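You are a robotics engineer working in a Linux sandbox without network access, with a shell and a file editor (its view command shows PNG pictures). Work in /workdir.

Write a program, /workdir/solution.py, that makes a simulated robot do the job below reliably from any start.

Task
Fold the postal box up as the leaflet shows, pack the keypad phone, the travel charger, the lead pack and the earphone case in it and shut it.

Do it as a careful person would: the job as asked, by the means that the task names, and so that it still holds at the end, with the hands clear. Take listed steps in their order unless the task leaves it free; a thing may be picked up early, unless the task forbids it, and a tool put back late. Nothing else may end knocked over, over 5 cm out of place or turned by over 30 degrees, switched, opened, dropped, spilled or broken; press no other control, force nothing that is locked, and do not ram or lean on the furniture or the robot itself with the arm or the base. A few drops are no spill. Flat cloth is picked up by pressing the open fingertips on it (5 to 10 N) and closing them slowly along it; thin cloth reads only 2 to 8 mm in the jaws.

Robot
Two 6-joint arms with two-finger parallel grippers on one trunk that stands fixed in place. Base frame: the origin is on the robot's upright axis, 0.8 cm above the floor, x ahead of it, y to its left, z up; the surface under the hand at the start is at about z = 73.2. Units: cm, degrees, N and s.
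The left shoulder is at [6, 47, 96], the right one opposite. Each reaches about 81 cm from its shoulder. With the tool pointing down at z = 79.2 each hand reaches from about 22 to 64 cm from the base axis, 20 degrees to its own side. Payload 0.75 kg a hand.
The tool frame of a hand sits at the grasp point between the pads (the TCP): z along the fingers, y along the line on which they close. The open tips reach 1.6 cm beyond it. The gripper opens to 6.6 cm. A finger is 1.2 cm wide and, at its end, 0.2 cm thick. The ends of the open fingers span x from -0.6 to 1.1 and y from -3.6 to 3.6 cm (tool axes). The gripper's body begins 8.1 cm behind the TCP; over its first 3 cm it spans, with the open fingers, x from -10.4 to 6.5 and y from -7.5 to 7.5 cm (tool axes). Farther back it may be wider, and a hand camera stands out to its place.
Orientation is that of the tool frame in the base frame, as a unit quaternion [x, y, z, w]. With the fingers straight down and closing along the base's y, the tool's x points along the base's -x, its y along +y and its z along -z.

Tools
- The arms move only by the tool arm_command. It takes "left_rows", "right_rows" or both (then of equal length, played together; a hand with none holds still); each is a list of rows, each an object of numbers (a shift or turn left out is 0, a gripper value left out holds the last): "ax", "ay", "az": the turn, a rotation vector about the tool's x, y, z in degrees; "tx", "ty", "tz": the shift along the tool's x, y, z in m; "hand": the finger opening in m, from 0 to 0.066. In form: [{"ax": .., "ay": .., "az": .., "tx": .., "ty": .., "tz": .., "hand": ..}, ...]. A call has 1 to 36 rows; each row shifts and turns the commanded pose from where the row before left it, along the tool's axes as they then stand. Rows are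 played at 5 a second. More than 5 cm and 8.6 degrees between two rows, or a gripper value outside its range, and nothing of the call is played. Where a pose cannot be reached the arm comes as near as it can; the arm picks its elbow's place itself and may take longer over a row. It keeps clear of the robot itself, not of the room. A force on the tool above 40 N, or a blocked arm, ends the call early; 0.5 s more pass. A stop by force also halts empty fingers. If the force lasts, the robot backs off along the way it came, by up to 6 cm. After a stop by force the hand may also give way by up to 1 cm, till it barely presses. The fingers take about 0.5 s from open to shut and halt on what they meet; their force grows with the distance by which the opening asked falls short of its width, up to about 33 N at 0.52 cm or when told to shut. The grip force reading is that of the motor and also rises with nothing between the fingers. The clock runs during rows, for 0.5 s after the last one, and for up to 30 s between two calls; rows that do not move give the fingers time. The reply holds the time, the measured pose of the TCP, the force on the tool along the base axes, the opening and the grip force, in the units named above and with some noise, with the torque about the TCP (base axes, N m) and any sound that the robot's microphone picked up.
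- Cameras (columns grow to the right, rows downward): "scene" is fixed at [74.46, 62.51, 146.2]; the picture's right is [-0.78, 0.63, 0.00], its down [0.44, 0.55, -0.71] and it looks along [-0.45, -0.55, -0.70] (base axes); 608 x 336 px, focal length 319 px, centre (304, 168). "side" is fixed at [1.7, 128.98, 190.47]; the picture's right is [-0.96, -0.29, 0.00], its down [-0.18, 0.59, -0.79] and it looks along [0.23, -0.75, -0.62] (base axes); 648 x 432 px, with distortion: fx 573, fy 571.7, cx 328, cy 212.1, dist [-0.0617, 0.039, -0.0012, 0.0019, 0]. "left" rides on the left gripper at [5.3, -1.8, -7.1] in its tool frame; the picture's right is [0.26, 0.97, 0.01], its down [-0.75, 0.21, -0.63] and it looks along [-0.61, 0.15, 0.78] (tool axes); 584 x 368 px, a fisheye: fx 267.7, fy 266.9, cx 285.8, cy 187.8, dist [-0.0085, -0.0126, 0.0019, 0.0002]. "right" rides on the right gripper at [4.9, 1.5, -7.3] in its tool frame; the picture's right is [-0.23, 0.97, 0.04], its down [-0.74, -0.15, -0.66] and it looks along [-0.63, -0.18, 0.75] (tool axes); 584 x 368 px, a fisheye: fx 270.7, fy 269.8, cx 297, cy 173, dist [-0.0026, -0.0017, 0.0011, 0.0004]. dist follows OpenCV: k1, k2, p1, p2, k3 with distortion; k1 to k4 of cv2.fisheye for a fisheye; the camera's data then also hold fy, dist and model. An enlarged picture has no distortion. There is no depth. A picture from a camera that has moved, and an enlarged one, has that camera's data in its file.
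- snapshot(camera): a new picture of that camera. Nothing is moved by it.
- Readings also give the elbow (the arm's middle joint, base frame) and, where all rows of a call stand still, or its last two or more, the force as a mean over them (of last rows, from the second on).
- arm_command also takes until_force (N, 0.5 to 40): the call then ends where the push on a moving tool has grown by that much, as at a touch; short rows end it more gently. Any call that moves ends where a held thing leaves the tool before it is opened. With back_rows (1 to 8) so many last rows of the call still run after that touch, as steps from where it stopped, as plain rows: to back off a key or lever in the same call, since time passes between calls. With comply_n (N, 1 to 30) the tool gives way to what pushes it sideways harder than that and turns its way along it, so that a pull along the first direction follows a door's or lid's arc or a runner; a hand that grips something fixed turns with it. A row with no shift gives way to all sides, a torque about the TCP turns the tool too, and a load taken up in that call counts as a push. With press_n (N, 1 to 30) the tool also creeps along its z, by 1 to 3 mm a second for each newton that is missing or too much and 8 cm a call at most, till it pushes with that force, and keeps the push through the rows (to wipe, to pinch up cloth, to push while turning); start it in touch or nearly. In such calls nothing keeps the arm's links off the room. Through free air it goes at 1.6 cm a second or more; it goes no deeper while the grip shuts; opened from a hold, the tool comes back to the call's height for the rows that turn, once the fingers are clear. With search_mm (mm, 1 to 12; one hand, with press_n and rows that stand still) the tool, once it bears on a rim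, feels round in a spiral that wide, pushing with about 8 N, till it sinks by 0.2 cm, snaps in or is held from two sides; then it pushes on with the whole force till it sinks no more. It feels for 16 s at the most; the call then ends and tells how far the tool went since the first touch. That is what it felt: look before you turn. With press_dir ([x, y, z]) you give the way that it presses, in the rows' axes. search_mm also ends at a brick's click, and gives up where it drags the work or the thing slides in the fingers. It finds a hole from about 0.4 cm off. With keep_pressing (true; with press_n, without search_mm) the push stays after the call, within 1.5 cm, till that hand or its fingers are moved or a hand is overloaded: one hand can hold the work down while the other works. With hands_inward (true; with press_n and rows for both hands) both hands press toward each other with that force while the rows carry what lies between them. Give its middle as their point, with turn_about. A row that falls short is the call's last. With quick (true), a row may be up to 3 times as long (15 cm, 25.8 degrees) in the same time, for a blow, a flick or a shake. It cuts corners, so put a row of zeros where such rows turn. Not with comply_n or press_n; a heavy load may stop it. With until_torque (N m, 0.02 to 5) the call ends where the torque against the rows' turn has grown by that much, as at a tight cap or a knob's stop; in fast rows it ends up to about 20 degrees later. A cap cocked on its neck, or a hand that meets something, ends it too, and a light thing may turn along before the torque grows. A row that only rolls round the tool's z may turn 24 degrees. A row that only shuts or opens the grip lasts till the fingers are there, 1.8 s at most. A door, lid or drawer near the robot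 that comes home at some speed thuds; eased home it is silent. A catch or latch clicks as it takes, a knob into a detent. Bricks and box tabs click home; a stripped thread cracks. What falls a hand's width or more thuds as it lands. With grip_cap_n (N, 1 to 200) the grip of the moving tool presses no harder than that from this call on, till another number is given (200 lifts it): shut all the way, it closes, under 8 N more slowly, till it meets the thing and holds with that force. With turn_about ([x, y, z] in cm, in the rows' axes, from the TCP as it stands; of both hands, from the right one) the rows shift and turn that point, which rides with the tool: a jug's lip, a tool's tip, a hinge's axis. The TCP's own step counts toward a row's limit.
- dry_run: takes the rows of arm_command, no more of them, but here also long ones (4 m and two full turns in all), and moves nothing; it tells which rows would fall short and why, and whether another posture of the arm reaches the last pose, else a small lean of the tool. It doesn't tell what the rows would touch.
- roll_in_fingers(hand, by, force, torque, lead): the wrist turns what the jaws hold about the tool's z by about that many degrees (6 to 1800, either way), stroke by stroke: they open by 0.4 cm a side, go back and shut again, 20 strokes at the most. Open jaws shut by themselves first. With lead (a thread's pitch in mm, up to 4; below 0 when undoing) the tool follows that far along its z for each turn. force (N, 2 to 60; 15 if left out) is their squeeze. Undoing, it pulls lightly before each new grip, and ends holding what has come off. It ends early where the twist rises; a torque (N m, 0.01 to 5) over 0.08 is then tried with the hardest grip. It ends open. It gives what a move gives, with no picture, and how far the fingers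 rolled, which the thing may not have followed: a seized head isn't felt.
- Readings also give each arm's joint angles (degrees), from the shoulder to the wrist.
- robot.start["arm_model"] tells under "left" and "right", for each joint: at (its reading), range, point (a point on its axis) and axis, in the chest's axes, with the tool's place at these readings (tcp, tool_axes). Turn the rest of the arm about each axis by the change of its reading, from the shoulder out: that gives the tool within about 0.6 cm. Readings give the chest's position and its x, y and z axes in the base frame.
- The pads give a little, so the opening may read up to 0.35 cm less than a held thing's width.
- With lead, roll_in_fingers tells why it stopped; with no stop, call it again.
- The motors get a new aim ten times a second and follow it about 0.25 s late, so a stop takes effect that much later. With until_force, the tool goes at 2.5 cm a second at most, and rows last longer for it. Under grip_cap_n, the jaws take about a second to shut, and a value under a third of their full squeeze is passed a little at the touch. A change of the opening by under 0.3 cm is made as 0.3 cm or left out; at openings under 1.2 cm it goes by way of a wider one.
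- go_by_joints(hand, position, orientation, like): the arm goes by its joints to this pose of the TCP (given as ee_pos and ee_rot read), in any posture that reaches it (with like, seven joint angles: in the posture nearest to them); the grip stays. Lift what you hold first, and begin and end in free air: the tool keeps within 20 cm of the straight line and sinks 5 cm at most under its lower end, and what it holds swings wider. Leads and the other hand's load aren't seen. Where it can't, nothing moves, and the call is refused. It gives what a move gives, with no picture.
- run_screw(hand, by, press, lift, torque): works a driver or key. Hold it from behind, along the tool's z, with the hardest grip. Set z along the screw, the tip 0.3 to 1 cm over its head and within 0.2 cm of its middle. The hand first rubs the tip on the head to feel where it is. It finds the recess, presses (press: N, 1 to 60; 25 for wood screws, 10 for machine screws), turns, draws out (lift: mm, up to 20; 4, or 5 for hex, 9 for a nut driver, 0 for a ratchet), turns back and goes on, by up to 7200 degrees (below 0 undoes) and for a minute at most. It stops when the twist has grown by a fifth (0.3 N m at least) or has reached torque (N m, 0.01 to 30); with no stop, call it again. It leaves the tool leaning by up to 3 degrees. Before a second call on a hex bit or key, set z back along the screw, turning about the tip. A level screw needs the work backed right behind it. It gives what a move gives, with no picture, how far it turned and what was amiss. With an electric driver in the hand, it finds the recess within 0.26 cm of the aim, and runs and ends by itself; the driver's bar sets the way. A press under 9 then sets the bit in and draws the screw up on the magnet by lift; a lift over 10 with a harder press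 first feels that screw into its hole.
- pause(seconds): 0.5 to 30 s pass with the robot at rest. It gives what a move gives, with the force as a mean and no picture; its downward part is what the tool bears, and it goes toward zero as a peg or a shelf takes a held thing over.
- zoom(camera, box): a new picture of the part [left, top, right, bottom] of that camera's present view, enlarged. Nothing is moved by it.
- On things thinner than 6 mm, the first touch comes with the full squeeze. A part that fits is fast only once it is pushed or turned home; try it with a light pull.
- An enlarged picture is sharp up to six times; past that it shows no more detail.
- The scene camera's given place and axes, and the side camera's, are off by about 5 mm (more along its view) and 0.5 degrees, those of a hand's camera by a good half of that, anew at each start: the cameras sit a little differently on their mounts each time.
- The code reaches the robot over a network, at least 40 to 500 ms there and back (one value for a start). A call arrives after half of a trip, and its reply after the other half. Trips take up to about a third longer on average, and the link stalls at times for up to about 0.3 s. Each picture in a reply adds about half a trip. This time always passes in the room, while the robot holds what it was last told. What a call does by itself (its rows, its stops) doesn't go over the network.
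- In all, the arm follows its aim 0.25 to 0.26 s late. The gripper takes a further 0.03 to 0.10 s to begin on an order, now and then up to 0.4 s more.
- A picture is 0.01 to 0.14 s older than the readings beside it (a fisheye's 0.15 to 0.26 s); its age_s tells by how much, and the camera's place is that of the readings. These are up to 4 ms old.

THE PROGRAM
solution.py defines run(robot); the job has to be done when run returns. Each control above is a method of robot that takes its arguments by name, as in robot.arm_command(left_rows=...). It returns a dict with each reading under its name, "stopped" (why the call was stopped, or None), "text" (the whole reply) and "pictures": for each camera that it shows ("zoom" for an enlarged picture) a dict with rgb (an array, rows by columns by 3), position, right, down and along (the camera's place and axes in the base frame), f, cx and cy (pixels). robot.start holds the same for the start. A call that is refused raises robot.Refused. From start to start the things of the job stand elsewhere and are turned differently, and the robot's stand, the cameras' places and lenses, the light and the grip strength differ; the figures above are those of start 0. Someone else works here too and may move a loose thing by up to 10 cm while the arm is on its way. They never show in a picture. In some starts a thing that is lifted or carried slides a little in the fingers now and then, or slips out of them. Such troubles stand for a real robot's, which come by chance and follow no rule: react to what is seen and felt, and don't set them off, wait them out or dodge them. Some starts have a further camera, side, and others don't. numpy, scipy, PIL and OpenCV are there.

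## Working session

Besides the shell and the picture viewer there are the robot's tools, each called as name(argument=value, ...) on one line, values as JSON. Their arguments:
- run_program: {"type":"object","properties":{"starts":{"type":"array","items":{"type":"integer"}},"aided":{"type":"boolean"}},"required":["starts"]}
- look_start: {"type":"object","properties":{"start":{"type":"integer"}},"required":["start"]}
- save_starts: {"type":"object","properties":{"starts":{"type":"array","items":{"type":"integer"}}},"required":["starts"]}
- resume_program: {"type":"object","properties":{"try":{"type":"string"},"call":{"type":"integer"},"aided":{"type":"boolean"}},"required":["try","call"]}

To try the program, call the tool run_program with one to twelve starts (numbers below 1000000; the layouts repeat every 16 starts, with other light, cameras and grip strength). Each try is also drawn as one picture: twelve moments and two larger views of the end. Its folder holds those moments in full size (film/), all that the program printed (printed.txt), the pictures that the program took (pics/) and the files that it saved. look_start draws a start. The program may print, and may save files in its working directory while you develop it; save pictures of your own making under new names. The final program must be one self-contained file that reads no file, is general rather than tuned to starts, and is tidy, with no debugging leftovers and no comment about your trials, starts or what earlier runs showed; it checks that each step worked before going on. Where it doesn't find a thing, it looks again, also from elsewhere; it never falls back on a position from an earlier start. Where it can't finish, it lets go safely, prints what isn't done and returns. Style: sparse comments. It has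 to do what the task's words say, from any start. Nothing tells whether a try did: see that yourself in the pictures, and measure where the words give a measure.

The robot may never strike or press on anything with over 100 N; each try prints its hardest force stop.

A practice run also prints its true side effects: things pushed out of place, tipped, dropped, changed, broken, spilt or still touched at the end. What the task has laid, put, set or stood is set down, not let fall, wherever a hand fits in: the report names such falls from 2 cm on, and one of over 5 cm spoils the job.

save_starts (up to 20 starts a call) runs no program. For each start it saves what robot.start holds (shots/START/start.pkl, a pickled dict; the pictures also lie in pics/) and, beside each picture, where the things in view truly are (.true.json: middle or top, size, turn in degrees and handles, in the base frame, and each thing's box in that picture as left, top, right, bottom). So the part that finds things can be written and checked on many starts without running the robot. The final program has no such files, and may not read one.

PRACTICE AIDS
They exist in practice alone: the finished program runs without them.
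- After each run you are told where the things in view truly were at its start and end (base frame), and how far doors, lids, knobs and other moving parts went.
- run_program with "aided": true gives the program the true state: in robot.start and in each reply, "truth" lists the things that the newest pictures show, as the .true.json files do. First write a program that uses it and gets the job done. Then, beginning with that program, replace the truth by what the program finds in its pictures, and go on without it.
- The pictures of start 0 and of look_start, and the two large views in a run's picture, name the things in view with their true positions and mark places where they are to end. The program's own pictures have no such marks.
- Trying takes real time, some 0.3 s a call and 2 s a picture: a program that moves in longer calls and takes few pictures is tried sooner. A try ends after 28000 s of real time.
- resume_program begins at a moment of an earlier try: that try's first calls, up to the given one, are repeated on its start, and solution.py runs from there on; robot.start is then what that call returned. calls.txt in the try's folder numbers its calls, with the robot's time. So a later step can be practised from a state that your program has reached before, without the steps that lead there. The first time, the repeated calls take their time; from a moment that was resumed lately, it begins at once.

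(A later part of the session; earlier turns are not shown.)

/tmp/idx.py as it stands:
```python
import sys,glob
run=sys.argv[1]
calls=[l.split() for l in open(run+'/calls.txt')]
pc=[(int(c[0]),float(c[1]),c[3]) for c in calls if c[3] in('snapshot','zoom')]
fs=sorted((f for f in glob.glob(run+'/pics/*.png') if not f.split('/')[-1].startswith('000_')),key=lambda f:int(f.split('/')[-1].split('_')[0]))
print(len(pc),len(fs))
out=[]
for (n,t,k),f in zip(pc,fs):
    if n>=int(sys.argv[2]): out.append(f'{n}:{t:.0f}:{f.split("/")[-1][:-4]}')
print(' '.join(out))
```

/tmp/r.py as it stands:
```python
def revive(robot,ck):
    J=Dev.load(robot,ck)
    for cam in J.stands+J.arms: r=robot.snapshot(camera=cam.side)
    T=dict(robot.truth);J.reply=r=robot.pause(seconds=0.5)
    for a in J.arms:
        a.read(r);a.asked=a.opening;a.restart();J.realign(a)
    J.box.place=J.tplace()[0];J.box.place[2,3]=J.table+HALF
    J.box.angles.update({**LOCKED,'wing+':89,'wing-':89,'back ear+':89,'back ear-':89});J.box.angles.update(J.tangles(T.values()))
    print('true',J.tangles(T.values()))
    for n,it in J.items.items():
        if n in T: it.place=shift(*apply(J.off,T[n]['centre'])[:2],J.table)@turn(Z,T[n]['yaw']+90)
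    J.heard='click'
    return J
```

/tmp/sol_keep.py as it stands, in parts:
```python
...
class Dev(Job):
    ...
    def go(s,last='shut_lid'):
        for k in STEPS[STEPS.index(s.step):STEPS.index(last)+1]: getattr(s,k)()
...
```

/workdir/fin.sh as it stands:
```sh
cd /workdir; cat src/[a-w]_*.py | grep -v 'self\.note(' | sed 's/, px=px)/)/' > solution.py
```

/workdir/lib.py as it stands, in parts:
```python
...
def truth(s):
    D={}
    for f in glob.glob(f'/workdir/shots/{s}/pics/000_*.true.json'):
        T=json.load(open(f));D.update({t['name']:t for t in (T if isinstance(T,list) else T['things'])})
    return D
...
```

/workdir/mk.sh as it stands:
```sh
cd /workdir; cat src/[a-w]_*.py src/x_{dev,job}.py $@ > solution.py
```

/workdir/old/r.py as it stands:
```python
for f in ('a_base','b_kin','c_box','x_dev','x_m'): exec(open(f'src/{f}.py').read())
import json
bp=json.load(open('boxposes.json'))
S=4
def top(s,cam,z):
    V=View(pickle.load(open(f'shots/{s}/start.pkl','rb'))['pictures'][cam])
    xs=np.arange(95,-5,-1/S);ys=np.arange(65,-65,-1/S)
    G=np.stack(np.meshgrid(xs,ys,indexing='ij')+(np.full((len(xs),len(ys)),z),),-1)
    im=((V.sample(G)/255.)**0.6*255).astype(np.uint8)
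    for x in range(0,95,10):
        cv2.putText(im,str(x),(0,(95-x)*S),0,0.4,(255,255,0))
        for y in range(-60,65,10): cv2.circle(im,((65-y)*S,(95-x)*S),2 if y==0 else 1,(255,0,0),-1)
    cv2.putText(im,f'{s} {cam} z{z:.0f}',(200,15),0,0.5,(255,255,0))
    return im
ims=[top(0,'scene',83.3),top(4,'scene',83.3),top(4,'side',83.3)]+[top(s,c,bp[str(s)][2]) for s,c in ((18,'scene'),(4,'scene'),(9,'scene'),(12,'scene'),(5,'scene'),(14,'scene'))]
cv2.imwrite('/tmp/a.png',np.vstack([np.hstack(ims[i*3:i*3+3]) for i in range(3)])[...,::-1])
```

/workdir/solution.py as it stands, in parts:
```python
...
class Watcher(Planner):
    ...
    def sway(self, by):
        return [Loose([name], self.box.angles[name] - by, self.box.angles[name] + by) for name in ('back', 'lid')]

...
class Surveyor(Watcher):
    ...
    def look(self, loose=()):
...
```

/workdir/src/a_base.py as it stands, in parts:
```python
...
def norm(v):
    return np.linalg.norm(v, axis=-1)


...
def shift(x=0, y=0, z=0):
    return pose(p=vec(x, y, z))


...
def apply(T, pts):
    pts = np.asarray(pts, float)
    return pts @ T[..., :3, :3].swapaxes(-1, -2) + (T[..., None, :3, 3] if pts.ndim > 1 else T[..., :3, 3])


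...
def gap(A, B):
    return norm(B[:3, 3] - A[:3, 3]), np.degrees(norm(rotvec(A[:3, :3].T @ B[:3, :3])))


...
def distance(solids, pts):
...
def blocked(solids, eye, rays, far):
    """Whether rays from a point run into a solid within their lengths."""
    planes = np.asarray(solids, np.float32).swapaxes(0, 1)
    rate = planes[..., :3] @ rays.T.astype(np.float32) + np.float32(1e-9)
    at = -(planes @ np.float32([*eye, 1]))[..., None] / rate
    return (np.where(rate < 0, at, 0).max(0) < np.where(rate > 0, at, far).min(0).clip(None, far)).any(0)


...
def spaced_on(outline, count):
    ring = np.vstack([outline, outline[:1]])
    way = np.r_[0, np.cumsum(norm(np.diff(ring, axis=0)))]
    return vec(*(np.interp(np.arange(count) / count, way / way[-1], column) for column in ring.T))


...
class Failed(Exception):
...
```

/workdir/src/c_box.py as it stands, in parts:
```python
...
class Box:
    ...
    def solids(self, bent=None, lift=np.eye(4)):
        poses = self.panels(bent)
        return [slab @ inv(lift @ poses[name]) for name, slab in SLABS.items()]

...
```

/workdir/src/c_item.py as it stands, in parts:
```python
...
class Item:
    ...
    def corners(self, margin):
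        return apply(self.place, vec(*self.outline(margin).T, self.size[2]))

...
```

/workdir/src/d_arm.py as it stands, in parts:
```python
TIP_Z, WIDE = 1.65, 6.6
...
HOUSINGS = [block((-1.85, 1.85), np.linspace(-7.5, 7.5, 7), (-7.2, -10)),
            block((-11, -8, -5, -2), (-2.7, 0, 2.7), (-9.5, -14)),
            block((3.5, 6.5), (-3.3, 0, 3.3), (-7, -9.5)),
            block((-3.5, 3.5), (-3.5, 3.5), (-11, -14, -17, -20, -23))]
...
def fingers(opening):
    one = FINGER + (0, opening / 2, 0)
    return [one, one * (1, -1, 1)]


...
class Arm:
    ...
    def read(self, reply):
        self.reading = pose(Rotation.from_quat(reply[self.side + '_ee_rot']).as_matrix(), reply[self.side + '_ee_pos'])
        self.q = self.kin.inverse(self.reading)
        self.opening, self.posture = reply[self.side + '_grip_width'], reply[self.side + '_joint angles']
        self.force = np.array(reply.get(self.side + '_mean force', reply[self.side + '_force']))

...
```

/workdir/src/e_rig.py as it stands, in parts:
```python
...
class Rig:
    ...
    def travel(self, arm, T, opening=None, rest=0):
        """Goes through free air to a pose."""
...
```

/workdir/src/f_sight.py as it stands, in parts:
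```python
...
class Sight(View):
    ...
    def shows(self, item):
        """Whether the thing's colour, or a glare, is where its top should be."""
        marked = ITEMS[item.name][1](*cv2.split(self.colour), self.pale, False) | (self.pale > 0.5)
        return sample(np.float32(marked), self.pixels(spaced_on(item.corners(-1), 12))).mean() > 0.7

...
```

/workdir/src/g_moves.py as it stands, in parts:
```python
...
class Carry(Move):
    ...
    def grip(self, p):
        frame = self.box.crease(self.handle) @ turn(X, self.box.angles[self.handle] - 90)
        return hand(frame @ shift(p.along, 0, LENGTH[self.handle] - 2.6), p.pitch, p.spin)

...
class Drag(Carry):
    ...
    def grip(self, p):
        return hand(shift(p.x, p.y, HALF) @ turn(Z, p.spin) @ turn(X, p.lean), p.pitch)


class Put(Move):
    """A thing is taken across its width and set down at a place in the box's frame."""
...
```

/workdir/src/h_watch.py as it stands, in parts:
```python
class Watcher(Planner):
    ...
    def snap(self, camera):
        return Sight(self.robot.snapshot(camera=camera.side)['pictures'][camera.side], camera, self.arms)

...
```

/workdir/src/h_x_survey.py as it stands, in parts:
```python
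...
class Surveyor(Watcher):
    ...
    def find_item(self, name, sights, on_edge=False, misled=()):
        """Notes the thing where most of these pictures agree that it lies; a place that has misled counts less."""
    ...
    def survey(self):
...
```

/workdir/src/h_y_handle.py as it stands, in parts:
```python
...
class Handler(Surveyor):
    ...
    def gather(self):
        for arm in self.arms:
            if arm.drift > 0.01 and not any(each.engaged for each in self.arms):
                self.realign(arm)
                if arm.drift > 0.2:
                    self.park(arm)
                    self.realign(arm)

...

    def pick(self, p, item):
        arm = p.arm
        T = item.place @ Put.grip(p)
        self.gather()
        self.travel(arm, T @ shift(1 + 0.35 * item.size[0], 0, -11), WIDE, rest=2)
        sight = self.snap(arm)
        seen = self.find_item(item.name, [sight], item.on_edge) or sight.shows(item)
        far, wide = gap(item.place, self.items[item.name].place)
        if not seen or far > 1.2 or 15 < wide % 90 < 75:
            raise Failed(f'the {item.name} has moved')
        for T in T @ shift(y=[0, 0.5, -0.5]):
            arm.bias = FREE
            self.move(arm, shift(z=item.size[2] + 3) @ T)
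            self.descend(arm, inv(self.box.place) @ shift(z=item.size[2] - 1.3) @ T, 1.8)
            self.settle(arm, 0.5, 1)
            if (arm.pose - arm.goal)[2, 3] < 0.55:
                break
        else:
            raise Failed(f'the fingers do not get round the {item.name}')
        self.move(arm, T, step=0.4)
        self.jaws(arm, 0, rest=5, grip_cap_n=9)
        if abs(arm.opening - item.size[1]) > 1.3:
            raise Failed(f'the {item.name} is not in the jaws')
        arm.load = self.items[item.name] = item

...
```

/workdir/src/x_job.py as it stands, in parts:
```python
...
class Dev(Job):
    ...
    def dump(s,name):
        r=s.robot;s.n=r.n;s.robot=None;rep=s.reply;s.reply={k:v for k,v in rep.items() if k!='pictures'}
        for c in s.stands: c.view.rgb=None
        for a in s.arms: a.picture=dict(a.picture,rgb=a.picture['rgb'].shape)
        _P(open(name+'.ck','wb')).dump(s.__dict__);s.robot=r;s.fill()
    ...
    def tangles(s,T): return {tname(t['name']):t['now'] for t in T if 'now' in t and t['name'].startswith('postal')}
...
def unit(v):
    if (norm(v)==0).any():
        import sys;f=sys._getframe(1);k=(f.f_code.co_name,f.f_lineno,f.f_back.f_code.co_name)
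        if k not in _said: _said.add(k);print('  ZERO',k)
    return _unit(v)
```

View /tmp/a.png

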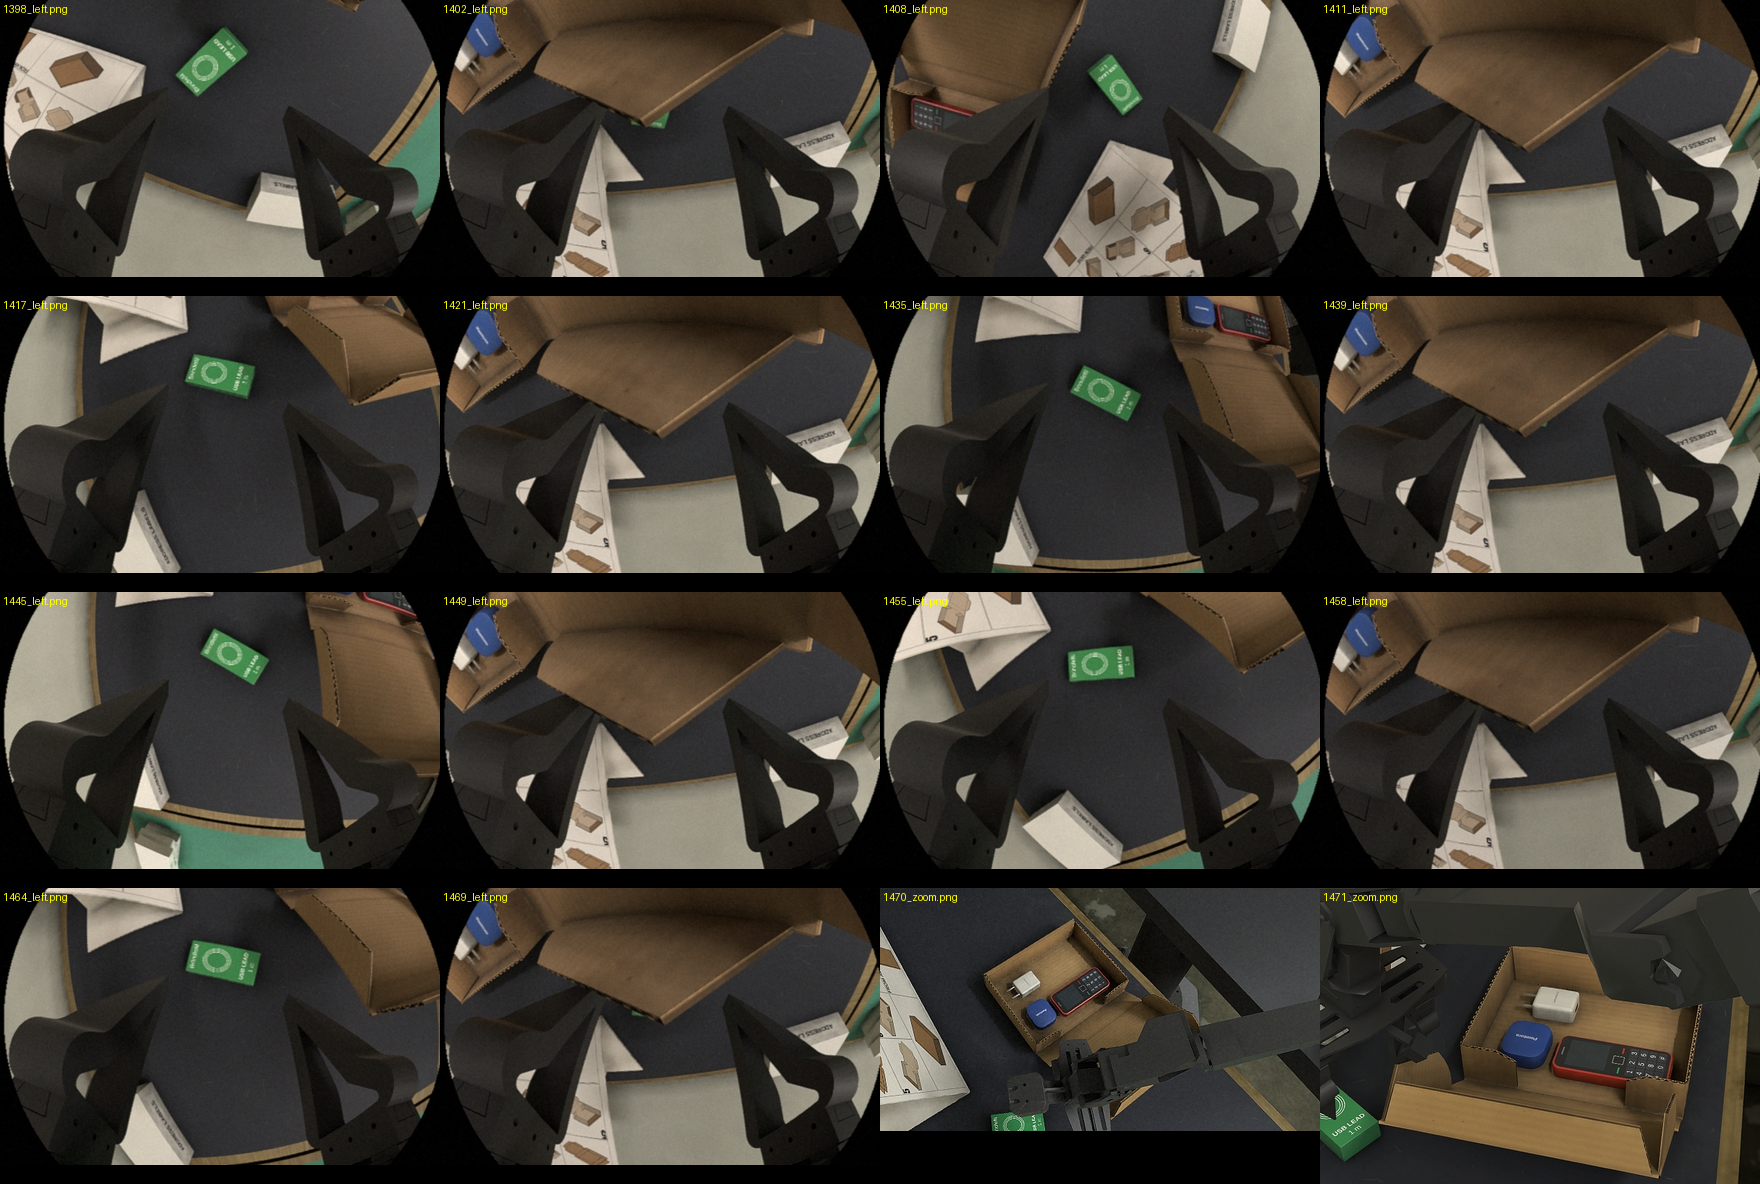

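```bash
cd /workdir; for f in runs/097_start165 runs/097_start166 runs/111_start3214 runs/095_start148 $(grep -l "passed its limit" runs/0[89]*/dev.txt | head -6 | xargs -n1 dirname); do echo "== $f"; grep -B4 "passed its limit" $f/dev.txt | cut -c1-170; done; grep -n "def blocked" -A16 src/a_base.py; grep -n "def distance" -A8 src/a_base.py; grep -n "def spaced_on" -A8 src/a_base.py
```

```text
== runs/097_start165
    . 508 front 93/91 rim 43/41 inner 7/11  e [ 0.1 -0.1 -0.1] w 4.07 m0.6  box [-0.  0. -0.] -1 0 
    . 509 front 93/91 rim 63/61 inner 7/11  e [ 0.1 -0.1 -0.1] w 4.14 m0.6  box [-0.  0. -0.] -1 0 
    . 510 front 90/91 rim 83/71 inner 2/9  e [0.3 0.5 0.2] w 3.83 m0.0  box [-0.  0. -0.] -1 0 
    . 511 front 90/91 rim 91/90 inner 21/12  e [0.2 0.4 0.3] w 3.4 m0.9  box [-0.  0. -0.] -1 0 
trying again: stopped in row 6 (left hand): the force on the tool passed its limit at 40 N (the readings are from after the stop); the commanded pose is now the measured 
== runs/097_start166
    . 793 front 92/86 rim 25/11 inner 36/67  e [ 0.  -0.3 -0.2] w 3.97 m-0.5  box [ 0.  -0.1 -0. ] 0 0 
    . 794 front 93/90 rim 34/11 inner 36/67  e [ 0.  -0.1 -0. ] w 3.99 m-1.0  box [ 0.  -0.1 -0. ] 0 0 
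    . 795 front 90/94 rim 83/12 inner 2/68  e [0.1 0.5 0.6] w 3.8 m0.0  box [ 0.  -0.1 -0. ] 0 0 
    . 796 front 90/94 rim 91/15 inner 21/68  e [-0.   0.6  1.6] w 3.4 m2.4  box [ 0.  -0.1 -0. ] 0 0 
trying again: stopped in row 4 (left hand): the force on the tool passed its limit at 40 N (the readings are from after the stop); the commanded pose is now the measured 
--
    . 971 front 93/88 rim 30/10 inner 30/65  e [ 0.1 -0.1 -0.1] w 3.99 m-1.4  box [ 0.  -0.1 -0. ] 0 0 
    . 972 front 93/92 rim 40/10 inner 30/66  e [ 0.1 -0.   0.1] w 4.01 m-1.7  box [ 0.  -0.1 -0. ] 0 0 
    . 973 front 90/94 rim 83/12 inner 2/66  e [0.2 0.5 0.6] w 3.74 m0.0  box [ 0.  -0.1 -0. ] 0 0 
    . 974 front 90/94 rim 91/17 inner 21/66  e [0.1 0.6 1.6] w 3.36 m2.7  box [ 0.  -0.1 -0. ] 0 0 
trying again: stopped in row 3 (left hand): the force on the tool passed its limit at 40 N (the readings are from after the stop); the commanded pose is now the measured 
--
    . 1125 front 93/90 rim 26/9 inner 39/64  e [ 0.3  0.  -0.1] w 3.99 m-2.2  box [ 0.1 -0.1 -0. ] -1 0 
    . 1126 front 93/92 rim 31/9 inner 39/65  e [0.3 0.1 0. ] w 3.99 m-2.4  box [ 0.1 -0.1 -0. ] -1 0 
    . 1127 front 90/94 rim 83/12 inner 2/65  e [0.4 0.5 0.7] w 3.78 m0.0  box [ 0.1 -0.1 -0. ] -1 0 
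    . 1128 front 90/94 rim 91/16 inner 21/66  e [0.3 0.6 1.7] w 3.38 m2.6  box [ 0.1 -0.1 -0. ] -1 0 
trying again: stopped in row 3 (left hand): the force on the tool passed its limit at 40 N (the readings are from after the stop); the commanded pose is now the measured 
== runs/111_start3214
    . 811 back 79/70 lid -1/11  e [ 0.5 -0.  -0.3] w 6.59 m2.5  box [-0. -0.  0.] 0 0 
    . 812 back 90/90 lid 6/6  e [ 0.7  0.  -0.4] w 6.62 m2.9  box [-0. -0.  0.] 0 0 
    . 813 back 90/92 lid 16/9  e [0.7 0.5 0.1] w 6.66 m3.0  box [-0.1 -0.4  0. ] 0 0 
    . 814 back 90/92 lid 16/9  e [0.7 0.5 0.1] w 6.66 m5.6  box [-0.1 -0.5  0. ] 0 0 
trying again: stopped in row 1 (right hand): the force on the tool passed its limit at 40 N (the readings are from after the stop); the commanded pose is now the measured
== runs/095_start148
    send({a:t[i:i+1] for a,t in tracks.items()});state()
    ~~~~^^^^^^^^^^^^^^^^^^^^^^^^^^^^^^^^^^^^^^^^
  File "solution.py", line 588, in send
    raise Failed(stop)
<run_path>.Failed: stopped in row 1 (left hand): the force on the tool passed its limit at 41 N (the readings are from after the stop); the commanded pose is now the meas
== runs/081_start32
DONE turn_in_ears 525 t=737 side+=90 front ear+=91 back ear+=86 side-=91 front ear-=88 back ear-=88
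CK 525 Hem front 85 t=737
 place [42.5 -4.8] 6.0 -> [39.   1.6] -17.0 fault 0.8
 plan along=3.7 pitch=-5.7 lean=-32.9 last_lean=-25.0 spin=180.0 hx=-9.5 hy=-10.2 hturn=2.4 hlean=-35.0 hpitch=-9.9 fault=0.7 score=1.3 right
trying again: stopped in row 3 (left hand): the force on the tool passed its limit at 40 N (the readings are from after the stop); the commanded pose is now the measured 
--
  TEXT 681 left hand   arm can: row 6 (row 6: the arm would meet the other arm; short by 1.1 cm and 1.0 degrees)
    . 681   e [-1.   2.2  0.4] w 6.44 m0.0  box [0.1 0.  0. ] 0 0 
  TEXT 682 right hand  arm can: row 1 (row 1: the arm would meet the other arm; short by 0.9 cm and 1.0 degrees)
    . 682 front 0/-0 rim 37/0 inner 13/0  e [-1.  -0.2 -2.8] w 6.44 m0.0  box [0.1 0.  0. ] 0 0 
trying again: stopped in row 3 (right hand): the force on the tool passed its limit at 40 N (the readings are from after the stop) (hand on the other arm); the commanded 
== runs/081_start34
  TEXT 569 left hand   arm can: row 1 (row 1: the arm would meet the other arm; short by 1.6 cm and 1.0 degrees)
    . 569 front 0/-0 rim 37/0 inner 13/-0  e [-0.7 -3.9 -4.2] w 6.6 m0.0  box [-0.3  0.2 -0. ] -1 0 
    . 570   e [-1.9 -3.7 -0.1] w 6.53 m0.0  box [-0.3  0.2 -0. ] -1 0 
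  look 574 [36.3 -2.4] 154.0 d0.05 ag0.84  rim=-0/0 front=1/-0
trying again: stopped in row 8 (left hand): the force on the tool passed its limit at 40 N (the readings are from after the stop); the commanded pose is now the measured 
--
  look 629 [38.5 -7.4] 171.0 d0.11 ag0.84  rim=24/8! front=-1/-0 inner=0/17!
    . 634 front 0/-0 rim 24/10 inner 9/20  e [ 0.4 -0.2 -0.4] w 6.58 m0.0  box [-0.   0.1 -0. ] -1 0 
    . 635 front 0/-0 rim 39/17 inner 13/30  e [ 0.3 -0.4 -0.4] w 6.6 m1.0  box [-0.   0.1 -0. ] -1 0 
    . 636 front 0/-0 rim 58/20 inner 13/35  e [ 0.  -1.3 -0.6] w 6.38 m2.0  box [-0.3  0.4 -0. ] 0 0 
trying again: stopped in row 3 (left hand): the force on the tool passed its limit at 40 N (the readings are from after the stop) (hand on the other arm); the commanded p
== runs/081_start39
  look 536 [38.2 -6.2] 165.0 d0.11 ag0.71  rim=1/0 front=-1/0 front ear+=89/68! side+=91/82!
CK 536 Hem front 85 t=1021
 place [38.2 -6.2] 165.0 -> [ 38.8 -18.5] -172.0 fault 0.8
 plan along=-5.0 pitch=-6.5 lean=-28.6 last_lean=-13.0 spin=0.0 hx=-5.5 hy=-10.4 hturn=84.3 hlean=-4.4 hpitch=27.8 fault=0.8 score=1.1 left
trying again: stopped in row 4 (right hand): the force on the tool passed its limit at 40 N (the readings are from after the stop); the commanded pose is now the measured
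--
    . 734 front 89/64  e [0.7 2.5 1.2] w 4.38 m1.1  box [-0.   0.1 -0. ] -1 0 
    . 735 front 90/64 rim 83/13 inner 2/107  e [0.8 2.7 1.3] w 3.83 m0.0  box [-0.   0.1 -0. ] -1 0 
    . 736 front 90/65 rim 91/13 inner 21/108  e [0.9 2.7 1.4] w 3.36 m5.0  box [-0.   0.1 -0. ] -1 0 
    . 737 front 90/65 rim 92/13 inner 52/108  e [0.8 2.8 2.4] w 3.48 m11.0  box [-0.   0.1 -0. ] -1 0 
trying again: stopped in row 2 (left hand): the force on the tool passed its limit at 40 N (the readings are from after the stop); the commanded pose is now the measured 
== runs/083_start32
    . 1235 back 22/nan lid 33/39 flap 76 e [-0.   0.2  0.2] w 0.0 m0.0  box [ 0.1 -0.2  0. ] 0 0 
    . 1236 back 42/nan lid 33/49 flap 76 e [0.  0.3 0.1] w 0.0 m0.1  box [ 0.1 -0.2  0. ] 0 0 
    . 1237 back 62/41 lid 33/59 flap 76 e [0.  0.1 0.2] w 0.6 m0.7  box [ 0.1 -0.2  0. ] 0 0 
    . 1238 back 82/49 lid 33/69 flap 76 e [0.5 0.3 0.7] w 3.32 m1.0  box [ 0.3 -0.9  0. ] 0 0 
trying again: stopped in row 6 (left hand): the force on the tool passed its limit at 40 N (the readings are from after the stop); the commanded pose is now the measured 
--
    . 1316 back 42/nan lid 28/47 flap 73 e [0.3 0.1 0.3] w 0.0 m-0.7  box [ 0.1 -0.2  0. ] -1 0 
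    . 1317 back 63/40 lid 28/58 flap 73 e [0.3 0.2 0.2] w 0.2 m-0.6  box [ 0.1 -0.2  0. ] -1 0 
    . 1318 back 84/49 lid 28/69 flap 73 e [0.8 0.1 0.7] w 3.02 m-0.3  box [ 0.2 -0.9  0. ] -1 0 
    . 1319 back 90/51 lid 44/68 flap 73 e [2.2 0.1 3.1] w 5.92 m0.7  box [ 1.3 -2.1  0. ] -3 0 
trying again: stopped in row 3 (left hand): the force on the tool passed its limit at 49 N (the readings are from after the stop); the commanded pose is now the measured 
== runs/083_start36
    . 1257 back 60/59 lid 53/54 flap 56 e [ 0.1 -0.  -0.1] w 3.01 m0.0  box [-0.1 -0.3 -0. ] 1 0 
    . 1258 back 69/61 lid 53/62 flap 56 e [ 0.  -0.   0.1] w 4.13 m-0.1  box [-0.1 -0.3 -0. ] 1 0 
    . 1259 back 77/63 lid 53/61 flap 56 e [-0.5  0.3  0.5] w 5.33 m-0.1  box [-0.4 -1.  -0. ] 1 0 
    . 1260 back 86/65 lid 53/60 flap 56 e [-0.9  0.9  1. ] w 6.38 m1.3  box [-0.9 -1.5 -0. ] 2 0 
trying again: stopped in row 4 (right hand): the force on the tool passed its limit at 40 N (the readings are from after the stop); the commanded pose is now the measured
--
    . 1282 back 68/61 lid 52/62 flap 56 e [-0.1 -0.2  0.1] w 3.92 m-0.7  box [-0.  -0.2 -0. ] 0 0 
    . 1283 back 77/64 lid 52/61 flap 56 e [-0.5  0.1  0.8] w 5.1 m-0.9  box [-0.3 -0.7 -0. ] 1 0 
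    . 1284 back 86/67 lid 52/59 flap 56 e [-1.2  0.6  1.3] w 6.34 m0.3  box [-1.  -1.2 -0. ] 2 0 
    . 1285 back 90/73 lid 56/57 flap 56 e [-1.4  0.5  1.9] w 6.34 m3.4  box [-1.1 -1.3 -0. ] 2 0 
trying again: stopped in row 3 (right hand): the force on the tool passed its limit at 44 N (the readings are from after the stop); the commanded pose is now the measured
--
    . 1308 back 68/61 lid 52/61 flap 56 e [ 0.1 -0.2  0.3] w 3.9 m-0.3  box [-0.1 -0.3 -0. ] 0 0 
    . 1309 back 77/63 lid 52/61 flap 56 e [-0.3  0.1  1. ] w 5.06 m-0.3  box [-0.3 -0.9 -0. ] 1 0 
    . 1310 back 86/66 lid 52/60 flap 56 e [-0.9  0.6  1.4] w 6.27 m0.9  box [-0.8 -1.2 -0. ] 2 0 
    . 1311 back 90/68 lid 56/59 flap 56 e [-1.6  0.9  2. ] w 6.59 m3.9  box [-1.3 -1.6 -0. ] 3 0 
trying again: stopped in row 4 (right hand): the force on the tool passed its limit at 42 N (the readings are from after the stop); the commanded pose is now the measured
--
    . 1333 back 68/61 lid 52/62 flap 56 e [-0.1 -0.1  0.2] w 3.94 m-0.1  box [-0.1 -0.2 -0. ] 0 0 
    . 1334 back 77/63 lid 52/61 flap 56 e [-0.6  0.2  1. ] w 5.1 m-0.1  box [-0.4 -0.7 -0. ] 1 0 
    . 1335 back 86/65 lid 52/60 flap 56 e [-1.2  0.9  1.4] w 6.26 m1.1  box [-0.9 -1.1 -0. ] 2 0 
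    . 1336 back 90/67 lid 56/59 flap 56 e [-1.9  1.3  2.1] w 6.58 m4.2  box [-1.5 -1.3 -0. ] 3 0 
trying again: stopped in row 4 (right hand): the force on the tool passed its limit at 46 N (the readings are from after the stop); the commanded pose is now the measured
== runs/083_start39
    . 1011 back 67/61 lid 52/61 flap 75 e [ 0.  -0.1  0.2] w 3.89 m-0.1  box [ 0.1 -0.1  0. ] 0 0 
    . 1012 back 76/62 lid 52/61 flap 75 e [-0.3  0.1  0.8] w 5.1 m-0.1  box [-0.1 -0.7  0. ] 1 0 
    . 1013 back 85/64 lid 52/60 flap 75 e [-1.   0.3  1.2] w 6.38 m1.2  box [-0.8 -1.8  0. ] 1 0 
    . 1014 back 90/66 lid 56/60 flap 75 e [-1.3  0.5  2. ] w 6.35 m4.0  box [-1.1 -2.2  0. ] 1 0 
trying again: stopped in row 3 (right hand): the force on the tool passed its limit at 43 N (the readings are from after the stop); the commanded pose is now the measured
--
    . 1037 back 67/62 lid 52/61 flap 74 e [ 0.3 -0.1 -0.1] w 3.94 m-0.2  box [ 0.  -0.1  0. ] 0 0 
    . 1038 back 76/62 lid 52/61 flap 74 e [-0.3  0.1  0.7] w 5.13 m-0.4  box [-0.3 -0.8  0. ] 1 0 
    . 1039 back 85/64 lid 52/61 flap 74 e [-0.8  0.5  1.1] w 6.29 m0.6  box [-0.9 -1.7  0. ] 1 0 
    . 1040 back 90/67 lid 56/60 flap 74 e [-1.2  0.5  1.8] w 6.61 m3.3  box [-1.2 -2.2  0. ] 1 0 
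trying again: stopped in row 4 (right hand): the force on the tool passed its limit at 46 N (the readings are from after the stop); the commanded pose is now the measured
--
    . 1063 back 67/61 lid 52/61 flap 74 e [ 0.1 -0.2  0.2] w 3.89 m-0.4  box [ 0. -0.  0.] -1 0 
    . 1064 back 76/63 lid 52/61 flap nan e [-0.4  0.1  0.8] w 5.08 m-0.6  box [-0.3 -0.8  0. ] 0 0 
    . 1065 back 85/65 lid 52/60 flap nan e [-1.   0.5  1.3] w 6.29 m0.5  box [-0.9 -1.6  0. ] 1 0 
    . 1066 back 90/67 lid 56/60 flap nan e [-1.5  0.6  1.9] w 6.61 m3.0  box [-1.3 -2.   0. ] 1 0 
trying again: stopped in row 4 (right hand): the force on the tool passed its limit at 40 N (the readings are from after the stop); the commanded pose is now the measured
--
    . 1089 back 67/61 lid 52/61 flap 74 e [ 0.  -0.2  0.2] w 3.83 m-0.3  box [ 0.  -0.1  0. ] 0 0 
    . 1090 back 76/63 lid 52/61 flap nan e [-0.4  0.1  0.9] w 5.1 m-0.4  box [-0.2 -0.7  0. ] 1 0 
    . 1091 back 85/65 lid 52/60 flap nan e [-1.1  0.5  1.4] w 6.26 m0.6  box [-0.9 -1.5  0. ] 2 0 
    . 1092 back 90/67 lid 56/60 flap nan e [-1.6  0.6  2. ] w 6.61 m3.0  box [-1.2 -2.   0. ] 2 0 
trying again: stopped in row 4 (right hand): the force on the tool passed its limit at 40 N (the readings are from after the stop); the commanded pose is now the measured
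117:def blocked(solids, eye, rays, far):
118-    """Whether rays from a point run into a solid within their lengths."""
119-    planes = np.asarray(solids, np.float32).swapaxes(0, 1)
120-    rate = planes[..., :3] @ rays.T.astype(np.float32) + np.float32(1e-9)
121-    at = -(planes @ np.float32([*eye, 1]))[..., None] / rate
122-    return (np.where(rate < 0, at, 0).max(0) < np.where(rate > 0, at, far).min(0).clip(None, far)).any(0)
123-
124-
125-def clumps(pts, cell):
126-    """The hulls of the groups that points on a plane form."""
127-    if not len(pts):
128-        return []
129-    cells = tuple(np.int32((pts - pts.min(0)) / cell).T)
130-    grid = np.zeros(np.max(cells, 1) + 1, np.uint8)
131-    grid[cells] = 1
132-    count, labels = cv2.connectedComponents(cv2.dilate(grid, np.ones((2, 2), np.uint8)))
133-    return [cv2.convexHull(np.float32(pts[labels[cells] == label]))[:, 0] for label in range(1, count)]
108:def distance(solids, pts):
109-    if not len(solids):
110-        return np.full(pts.shape[:-1], 99.0)
111-    planes = np.asarray(solids, np.float32).swapaxes(0, 1)
112-    flat = np.ones((4, pts[..., 0].size), np.float32)
113-    flat[:3] = pts.reshape(-1, 3).T
114-    return (planes.reshape(-1, 4) @ flat).reshape(10, len(solids), -1).max(0).min(0).reshape(pts.shape[:-1])
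115-
116-
136:def spaced_on(outline, count):
137-    ring = np.vstack([outline, outline[:1]])
138-    way = np.r_[0, np.cumsum(norm(np.diff(ring, axis=0)))]
139-    return vec(*(np.interp(np.arange(count) / count, way / way[-1], column) for column in ring.T))
140-
141-
142-def enclosing(outline, z):
143-    """The smallest rectangle round an outline: its place, length and width."""
144-    middle, sides, angle = cv2.minAreaRect(outline)
```

```bash
cd /workdir && python3 - <<'E'
p='src/h_y_handle.py';s=open(p).read()
old=s[s.index('    def pick(self, p, item):'):s.index('        for T in T @ shift(y=[0, 0.5, -0.5]):')]
new='''    def check_unmoved(self, arm, item, lookout):
        """A last look on the way to the grasp, unless the box stands in the way of the hand or its view there."""
        panels, eye = self.box.solids(None, self.box.place), (lookout @ arm.camera)[:3, 3]
        rays, shape = spaced_on(item.corners(-0.5), 12) - eye, apply(lookout, np.vstack(fingers(WIDE) + HOUSINGS))
        if blocked(panels, eye, unit(rays), norm(rays)).any() or distance(panels, shape).min() < 1.2:
            return
        self.travel(arm, lookout, WIDE, rest=2)
        sight = self.snap(arm)
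        seen = self.find_item(item.name, [sight], item.on_edge) or sight.shows(item)
        far, wide = gap(item.place, self.items[item.name].place)
        if not seen or far > 1.2 or 15 < wide % 90 < 75:
            raise Failed(f'the {item.name} is not seen where it was')

    def pick(self, p, item):
        arm = p.arm
        T = item.place @ Put.grip(p)
        self.gather()
        self.check_unmoved(arm, item, T @ shift(1 + 0.35 * item.size[0], 0, -11))
        self.travel(arm, shift(z=item.size[2] + 4) @ T, WIDE)
'''
open(p,'w').write(s.replace(old,new))
E
python3 /tmp/idx.py runs/120_start460204 860 | tr ' ' '\n' | awk -F: '$1<1120' | grep -v zoom | tr '\n' ' ' | cut -c1-2500
cat > /tmp/m.py <<'E'
def main(robot):
    J=Dev(robot);J.survey();J.dump('surveyed')
E
bash mk.sh /tmp/m.py
```

```text
589 589 865:1459:919_left 866:1459:920_right 868:1468:922_right 873:1479:927_right 887:1500:942_left 888:1500:943_right 897:1511:952_left 898:1512:953_right 900:1515:955_right 902:1518:957_left 903:1520:958_scene 904:1520:959_side 905:1521:960_left 906:1521:961_right 912:1530:967_left 913:1530:968_right 925:1546:980_left 926:1546:981_right 928:1550:983_left 932:1557:987_left 947:1585:1002_left 948:1586:1003_right 957:1597:1012_left 958:1597:1013_right 960:1600:1016_left 962:1604:1018_left 963:1606:1019_scene 964:1606:1020_side 965:1607:1021_left 966:1607:1022_right 973:1623:1029_left 974:1624:1030_right 985:1638:1041_left 986:1638:1042_right 988:1643:1044_left 992:1653:1048_left 995:1654:1051_left 996:1655:1052_right 998:1662:1054_left 1001:1672:1057_left 1004:1673:1060_left 1005:1673:1061_right 1007:1680:1063_left 1010:1689:1066_left 1013:1690:1069_left 1014:1690:1070_right 1016:1698:1073_left 1020:1708:1077_left 1023:1709:1080_left 1024:1709:1081_right 1026:1717:1083_left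 1028:1720:1085_right 1032:1733:1089_right 1047:1762:1104_left 1048:1762:1105_right 1056:1772:1113_left 1057:1772:1114_right 1059:1776:1116_right 1061:1779:1118_right 1063:1782:1120_right 1065:1786:1122_left 1069:1800:1127_left 1072:1801:1130_left 1073:1801:1131_right 1075:1806:1133_left 1079:1815:1137_left 1082:1816:1140_left 1083:1817:1141_right 1085:1824:1143_left 1088:1833:1146_left 1091:1834:1149_left 1092:1834:1150_right 1094:1842:1152_left 1097:1850:1155_left 1100:1851:1158_left 1101:1851:1159_right 1103:1857:1161_left 1105:1860:1163_left 1108:1867:1166_scene 1109:1867:1167_side 1110:1867:1168_left 1111:1868:1169_right 1114:1869:1172_left 1115:1869:1173_right 1117:1875:1175_left 1119:1878:1177_left 
```

run_program(starts=[460204], aided=true)

```text
start 460204: the program ran to its end; ended at 145 s after 72 calls; force stops 0; side effects: none; picture: runs/121_start460204/film.png
truly, at the start (base frame, cm): postal box middle [42.2, -2.1, 73.6], turned -176.0 degrees; keypad phone middle [43.6, 25.2, 74.2], turned 86.0 degrees; postal box inside top [42.2, -2.2, 73.7], turned -176.0 degrees; travel charger middle [47.7, -45.6, 74.5], turned 55.0 degrees; lead pack middle [63.3, 21.8, 74.5], turned -115.0 degrees; earphone case middle [59.1, -34.2, 74.4], turned -70.0 degrees; postal box inner wall middle [41.2, 14.6, 73.6], turned to -0.0 degrees (shut 90.0, open 0.0); postal box wall top middle [41.3, 11.8, 73.6], turned to -0.0 degrees (shut 90.0, open 0.0); postal box front wall middle [41.5, 9.0, 73.6], turned to -0.0 degrees (shut 90.0, open 0.0); postal box right front ear middle [27.9, 8.3, 73.6], turned to -0.0 degrees (shut 90.0, open 0.0); postal box left front ear middle [55.1, 10.0, 73.6], turned to -0.0 degrees (shut 90.0, open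 0.0); postal box lid middle [43.5, -23.7, 73.6], turned to 0.0 degrees (shut 90.0, open 0.0); postal box lid flap middle [44.2, -33.9, 73.6], turned to 0.0 degrees (shut 90.0, open 0.0); postal box right side middle [28.6, -2.9, 73.6], turned to 0.0 degrees (shut 90.0, open 0.0); postal box right lid wing middle [31.0, -24.8, 73.6], turned to 0.0 degrees (shut 90.0, open 0.0); postal box back wall middle [42.9, -13.2, 73.6], turned to -0.0 degrees (shut 90.0, open 0.0)
truly, at the end (base frame, cm): postal box middle [42.2, -2.1, 73.6], turned -176.0 degrees; keypad phone middle [43.6, 25.2, 74.2], turned 86.0 degrees; postal box inside top [42.2, -2.2, 73.7], turned -176.0 degrees; travel charger middle [47.7, -45.6, 74.5], turned 55.0 degrees; lead pack middle [63.3, 21.8, 74.5], turned -115.0 degrees; earphone case middle [59.1, -34.2, 74.4], turned -70.0 degrees; postal box lid flap middle [44.2, -33.9, 73.6], turned to 0.0 degrees (shut 90.0, open 0.0); postal box lid middle [43.5, -23.7, 73.6], turned to 0.0 degrees (shut 90.0, open 0.0); postal box inner wall middle [41.2, 14.6, 73.6], turned to -0.0 degrees (shut 90.0, open 0.0); postal box wall top middle [41.3, 11.8, 73.6], turned to -0.0 degrees (shut 90.0, open 0.0); postal box left lid wing middle [56.1, -23.3, 73.6], turned to 0.0 degrees (shut 90.0, open 0.0); postal box right lid wing middle [31.0, -24.8, 73.6], turned to 0.0 degrees (shut 90.0, open 0.0); postal box right front ear middle [27.9, 8.3, 73.6], turned to -0.0 degrees (shut 90.0, open 0.0); postal box front wall middle [41.5, 9.0, 73.6], turned to -0.0 degrees (shut 90.0, open 0.0); postal box back wall middle [42.9, -13.2, 73.6], turned to -0.0 degrees (shut 90.0, open 0.0); postal box left front ear middle [55.1, 10.0, 73.6], turned to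 -0.0 degrees (shut 90.0, open 0.0)
truly, parts that move: postal box inner wall turns from 90 (shut) to 0 (open) degrees: -0 at the start, -0 to -0 on the way, -0 at the end; postal box wall top turns from 90 (shut) to 0 (open) degrees: -0 at the start, -0 to -0 on the way, -0 at the end; postal box front wall turns from 90 (shut) to 0 (open) degrees: -0 at the start, -0 to -0 on the way, -0 at the end; postal box right front ear turns from 90 (shut) to 0 (open) degrees: -0 at the start, -0 to -0 on the way, -0 at the end; postal box left front ear turns from 90 (shut) to 0 (open) degrees: -0 at the start, -0 to -0 on the way, -0 at the end; postal box lid turns from 90 (shut) to 0 (open) degrees: 0 at the start, 0 to 0 on the way, 0 at the end; postal box lid flap turns from 90 (shut) to 0 (open) degrees: 0 at the start, 0 to 0 on the way, 0 at the end; postal box right side turns from 90 (shut) to 0 (open) degrees: 0 at the start, 0 to 0 on the way, 0 at the end
```

```bash
cd /workdir && cat > /tmp/m.py <<'E'
def main(robot):
    J=revive(robot,'121_start460204/surveyed');J.step='pack'
    old=J.check_unmoved
    def chk(s,arm,item,T):
        n=robot.n;old(arm,item,T);print('  last look',item.name,'skipped' if robot.n==n else 'taken')
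    Dev.check_unmoved=chk
    J.look(J.sway(14))
    J.go()
    print(J.tangles(robot.truth.values()))
E
bash mk.sh /tmp/r.py /tmp/m.py; python3 -c "import ast;ast.parse(open('solution.py').read())"
```

```text
(no output)
```

resume_program(try="120_start460204", call=986, aided=true)

```text
start 460204: the program ran to its end; ended at 1934 s after 184 calls; force stops 1, the hardest at 40 N; side effects: none; picture: runs/122_start460204/film.png
truly, at the start (base frame, cm): postal box middle [42.2, -2.1, 73.6], turned -176.0 degrees; keypad phone middle [43.6, 25.2, 74.2], turned 86.0 degrees; postal box inside top [42.2, -2.2, 73.7], turned -176.0 degrees; travel charger middle [47.7, -45.6, 74.5], turned 55.0 degrees; lead pack middle [63.3, 21.8, 74.5], turned -115.0 degrees; earphone case middle [59.1, -34.2, 74.4], turned -70.0 degrees; postal box inner wall middle [41.2, 14.6, 73.6], turned to -0.0 degrees (shut 90.0, open 0.0); postal box wall top middle [41.3, 11.8, 73.6], turned to -0.0 degrees (shut 90.0, open 0.0); postal box front wall middle [41.5, 9.0, 73.6], turned to -0.0 degrees (shut 90.0, open 0.0); postal box right front ear middle [27.9, 8.3, 73.6], turned to -0.0 degrees (shut 90.0, open 0.0); postal box left front ear middle [55.1, 10.0, 73.6], turned to -0.0 degrees (shut 90.0, open 0.0); postal box lid middle [43.5, -23.7, 73.6], turned to 0.0 degrees (shut 90.0, open 0.0); postal box lid flap middle [44.2, -33.9, 73.6], turned to 0.0 degrees (shut 90.0, open 0.0); postal box right side middle [28.6, -2.9, 73.6], turned to 0.0 degrees (shut 90.0, open 0.0); postal box right lid wing middle [31.0, -24.8, 73.6], turned to 0.0 degrees (shut 90.0, open 0.0); postal box back wall middle [42.9, -13.2, 73.6], turned to -0.0 degrees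 (shut 90.0, open 0.0)
truly, at the end (base frame, cm): postal box middle [41.3, -1.3, 73.6], turned -1.0 degrees; keypad phone middle [38.1, 2.7, 74.5], turned -90.0 degrees; postal box inside top [41.3, -1.1, 73.7], turned -1.0 degrees; lead pack middle [37.0, -4.2, 74.8], turned -90.0 degrees; earphone case middle [47.6, 2.7, 74.7], turned 0.0 degrees; postal box left back ear middle [33.1, 7.2, 76.0], turned to 89.5 degrees (shut 90.0, open 0.0); postal box back wall middle [41.5, 7.4, 76.0], turned to 88.1 degrees (shut 90.0, open 0.0); postal box left lid wing middle [30.7, -0.6, 76.2], turned to 91.9 degrees (shut 90.0, open 0.0); postal box left side middle [30.2, -1.1, 76.0], turned to 89.6 degrees (shut 90.0, open 0.0); postal box lid middle [41.4, -0.7, 78.1], turned to 94.2 degrees (shut 90.0, open 0.0); postal box right back ear middle [50.0, 6.8, 76.0], turned to 89.5 degrees (shut 90.0, open 0.0); postal box left front ear middle [32.9, -9.5, 76.0], turned to 89.6 degrees (shut 90.0, open 0.0); postal box wall top middle [41.1, -9.7, 78.5], turned to 79.3 degrees (shut 90.0, open 0.0); postal box lid flap middle [41.2, -8.8, 75.8], turned to 85.6 degrees (shut 90.0, open 0.0); postal box inner wall middle [41.2, -9.3, 76.2], turned to 99.7 degrees (shut 90.0, open 0.0); postal box right lid wing middle [52.1, -1.2, 76.2], turned to 87.9 degrees (shut 90.0, open 0.0)
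truly, parts that move: postal box inner wall turns from 90 (shut) to 0 (open) degrees: -0 at the start, -0 to 112.4 on the way, 99.7 at the end; postal box wall top turns from 90 (shut) to 0 (open) degrees: -0 at the start, -0 to 97.8 on the way, 79.3 at the end; postal box front wall turns from 90 (shut) to 0 (open) degrees: -0 at the start, -0 to 90.8 on the way, 89.5 at the end; postal box right front ear turns from 90 (shut) to 0 (open) degrees: -0 at the start, -78.8 to 170.5 on the way, 89.6 at the end; postal box left front ear turns from 90 (shut) to 0 (open) degrees: -0 at the start, -78.9 to 165.2 on the way, 89.6 at the end; postal box lid turns from 90 (shut) to 0 (open) degrees: 0 at the start, -0.4 to 94.2 on the way, 94.2 at the end; postal box lid flap turns from 90 (shut) to 0 (open) degrees: 0 at the start, 0 to 127.2 on the way, 85.6 at the end; postal box right side turns from 90 (shut) to 0 (open) degrees: 0 at the start, 0 to 161.1 on the way, 89.6 at the end
```

```bash
cd /workdir && bash fin.sh; grep -v "^    \." runs/122_start460204/dev.txt | cut -c1-200
```

```text
true {'side-': 89.3, 'back ear-': 90.0, 'front ear-': 89.6, 'rim': 79.3, 'inner': 99.7, 'front': 89.5, 'wing-': 92.7, 'back': 37.9, 'lid': -0.3, 'back ear+': 88.9}
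  look 83 [42.8  3.7] 4.0 d0.28 ag0.74  back=31/38! lid=11/-0!
  item 85 earphone case calls 2 err [0.2 0.1] 1 [-0.1 -0.2] box [6.  3.3] tilt 0
  item 87 keypad phone calls 2 err [0.2 0.2] 0 [-0.2  0.3] box [-3.5  4. ] tilt 0
  item 89 lead pack calls 2 err [ 0.1 -0.1] 0 [0.4 0.5] box [21.4 16.9] tilt 0
CK 89 Put lead pack  t=1657
 plan along=0.1 pitch=13.4 skew=-0.3 lean=0.7 spin=180.0 flip=180.0 fault=0.0 score=0.1 left
 transfer 89 lead pack [63.1 21.9] -> [38.5  0.5] along=0.1 pitch=13.4 skew=-0.3 lean=0.7 spin=180.0 flip=180.0 fault=0.0 score=0.1 left
  last look lead pack skipped
  look 107 [42.7  3.7] 4.0 d0.23 ag0.77  back=31/38!
  look 117 [42.7  3.7] 4.0 d0.25 ag0.77  back=31/38!
  item 119 lead pack calls 2 err [0.1 0.3] 0 [0.2 0.4] box [-4.4 -3. ] tilt 0
  item 121 travel charger calls 2 err [-0.4  0. ] -1 [ 0.  -0.1] box [  1.4 -49.3] tilt 0
CK 121 Put travel charger  t=1711
 place [42.7  3.7] 4.0 -> [41.  -0.4] -3.0 fault 0.0
  look 132 [42.8  3.7] 4.0 d0.24 ag0.75  back=31/38! lid=11/-0!
  look 145 [41.1 -0.2] -3.0 d0.31 ag0.67  back=31/37! lid=11/-0!
  item 147 travel charger calls 2 err [-0.4  0. ] 0 [ 0.  -0.1] box [  8.5 -44.8] tilt 0
 plan along=0.0 pitch=-3.7 skew=0.0 lean=-0.0 spin=180.0 flip=0.0 fault=0.0 score=0.0 right
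 transfer 147 travel charger [ 47.3 -45.4] -> [46.1 -3.8] along=0.0 pitch=-3.7 skew=0.0 lean=-0.0 spin=180.0 flip=0.0 fault=0.0 score=0.0 right
  last look travel charger taken
  look 168 [41.2 -0.3] -3.0 d0.41 ag0.65  back=31/37! flap=0/62!
  look 178 [41.2 -0.4] -3.0 d0.47 ag0.64  flap=0/62! back=31/37!
  item 180 travel charger calls 2 err [ 0.1 -0. ] 1 [-0.  -0.1] box [ 4.8 -3.3] tilt 0
  item 182 earphone case calls 2 err [ 0.1 -0.1] 0 [-0.1 -0.2] box [6.1 4.5] tilt 0
  item 184 keypad phone calls 2 err [0.1 0. ] 0 [0.1 0.4] box [-3.4  4.4] tilt 0
  item 186 lead pack calls 2 err [-0.2  0.2] 0 [0.1 0.2] box [-4.1 -2.6] tilt 0
  item 188 travel charger calls 2 err [ 0.6 -0. ] 1 [-0.  -1.9] box [ 4.4 -3.3] tilt 0
DONE pack 188 t=1810
  look 192 [41.2 -0.2] -3.0 d0.24 ag0.70  back=37/37 lid=0/nan flap=0/62!
CK 192 Shut back 152 t=1810
 place [41.2 -0.2] -3.0 -> [42.5  1.4] 3.0 fault 0.7
 plan along=-0.0 pitch=0.0 lean=-58.3 spin=0.0 hpitch=-0.2 hspin=0.0 fault=0.7 score=0.7 left
  look 199 [41.2 -0.2] -3.0 d0.26 ag0.72  flap=0/62!
  look 221 [41.  -0.2] -3.0 d0.20 ag0.62  lid=62/68! flap=0/62!
  look 252 [41.  -1.2] -1.0 d0.19 ag0.81  back=100/88! lid=78/nan
DONE shut_lid 256 t=1934
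{'back ear-': 89.5, 'back': 88.1, 'wing-': 91.9, 'side-': 89.6, 'lid': 94.2, 'back ear+': 89.5, 'front ear-': 89.6, 'rim': 79.3, 'flap': 85.6, 'inner': 99.7}
```

```bash
cd /workdir && bash fin.sh && cp solution.py old/solution_123.py && cp -r src old/src_123 && python3 -c "import ast;ast.parse(open('solution.py').read())" && grep -n "truth\|open(\|pickle\|note(" solution.py; grep -n "#" solution.py | cut -c1-150; head -22 solution.py
```

```text
262:# The blank's die cut, flat: x across it, y from the front wall to the lid, z up from the card's middle.
386:# Rough length, width and height, and the colour that marks each thing, taken loosely or strictly.
587:                # A wall that folds away from a finger counts as lost, too.
858:# One moment of a move, in the box's frame: the working hand, the creases as bent then, the push that it takes.
965:    # The inner fingertip's distance from the wall and its height, the lean, two creases, the push inward and down.
971:        # A wall that is already curled is raised by the outer finger.
1049:        # A lid that has been shut before is pushed near its crease, or its wings would come down on the ears.
1562:        # From afar, other white things can pass for the charger.
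1924:                # The tabs stand over their slots; rocking the grip draws them down.
2011:            # A lid that does not hold gets the room and the time to show it.
2103:            # The box may have come to hide it.
import re
from collections import namedtuple
from contextlib import suppress
from itertools import product
from types import SimpleNamespace

import cv2
import numpy as np
from scipy.spatial.transform import Rotation

X, Y, Z = np.eye(3)
SIDES = ('left', 'right')
DOWN = np.diag([-1.0, 1, -1])


def vec(*parts):
    return np.stack(np.broadcast_arrays(*parts), -1).astype(float)


def norm(v):
    return np.linalg.norm(v, axis=-1)
```

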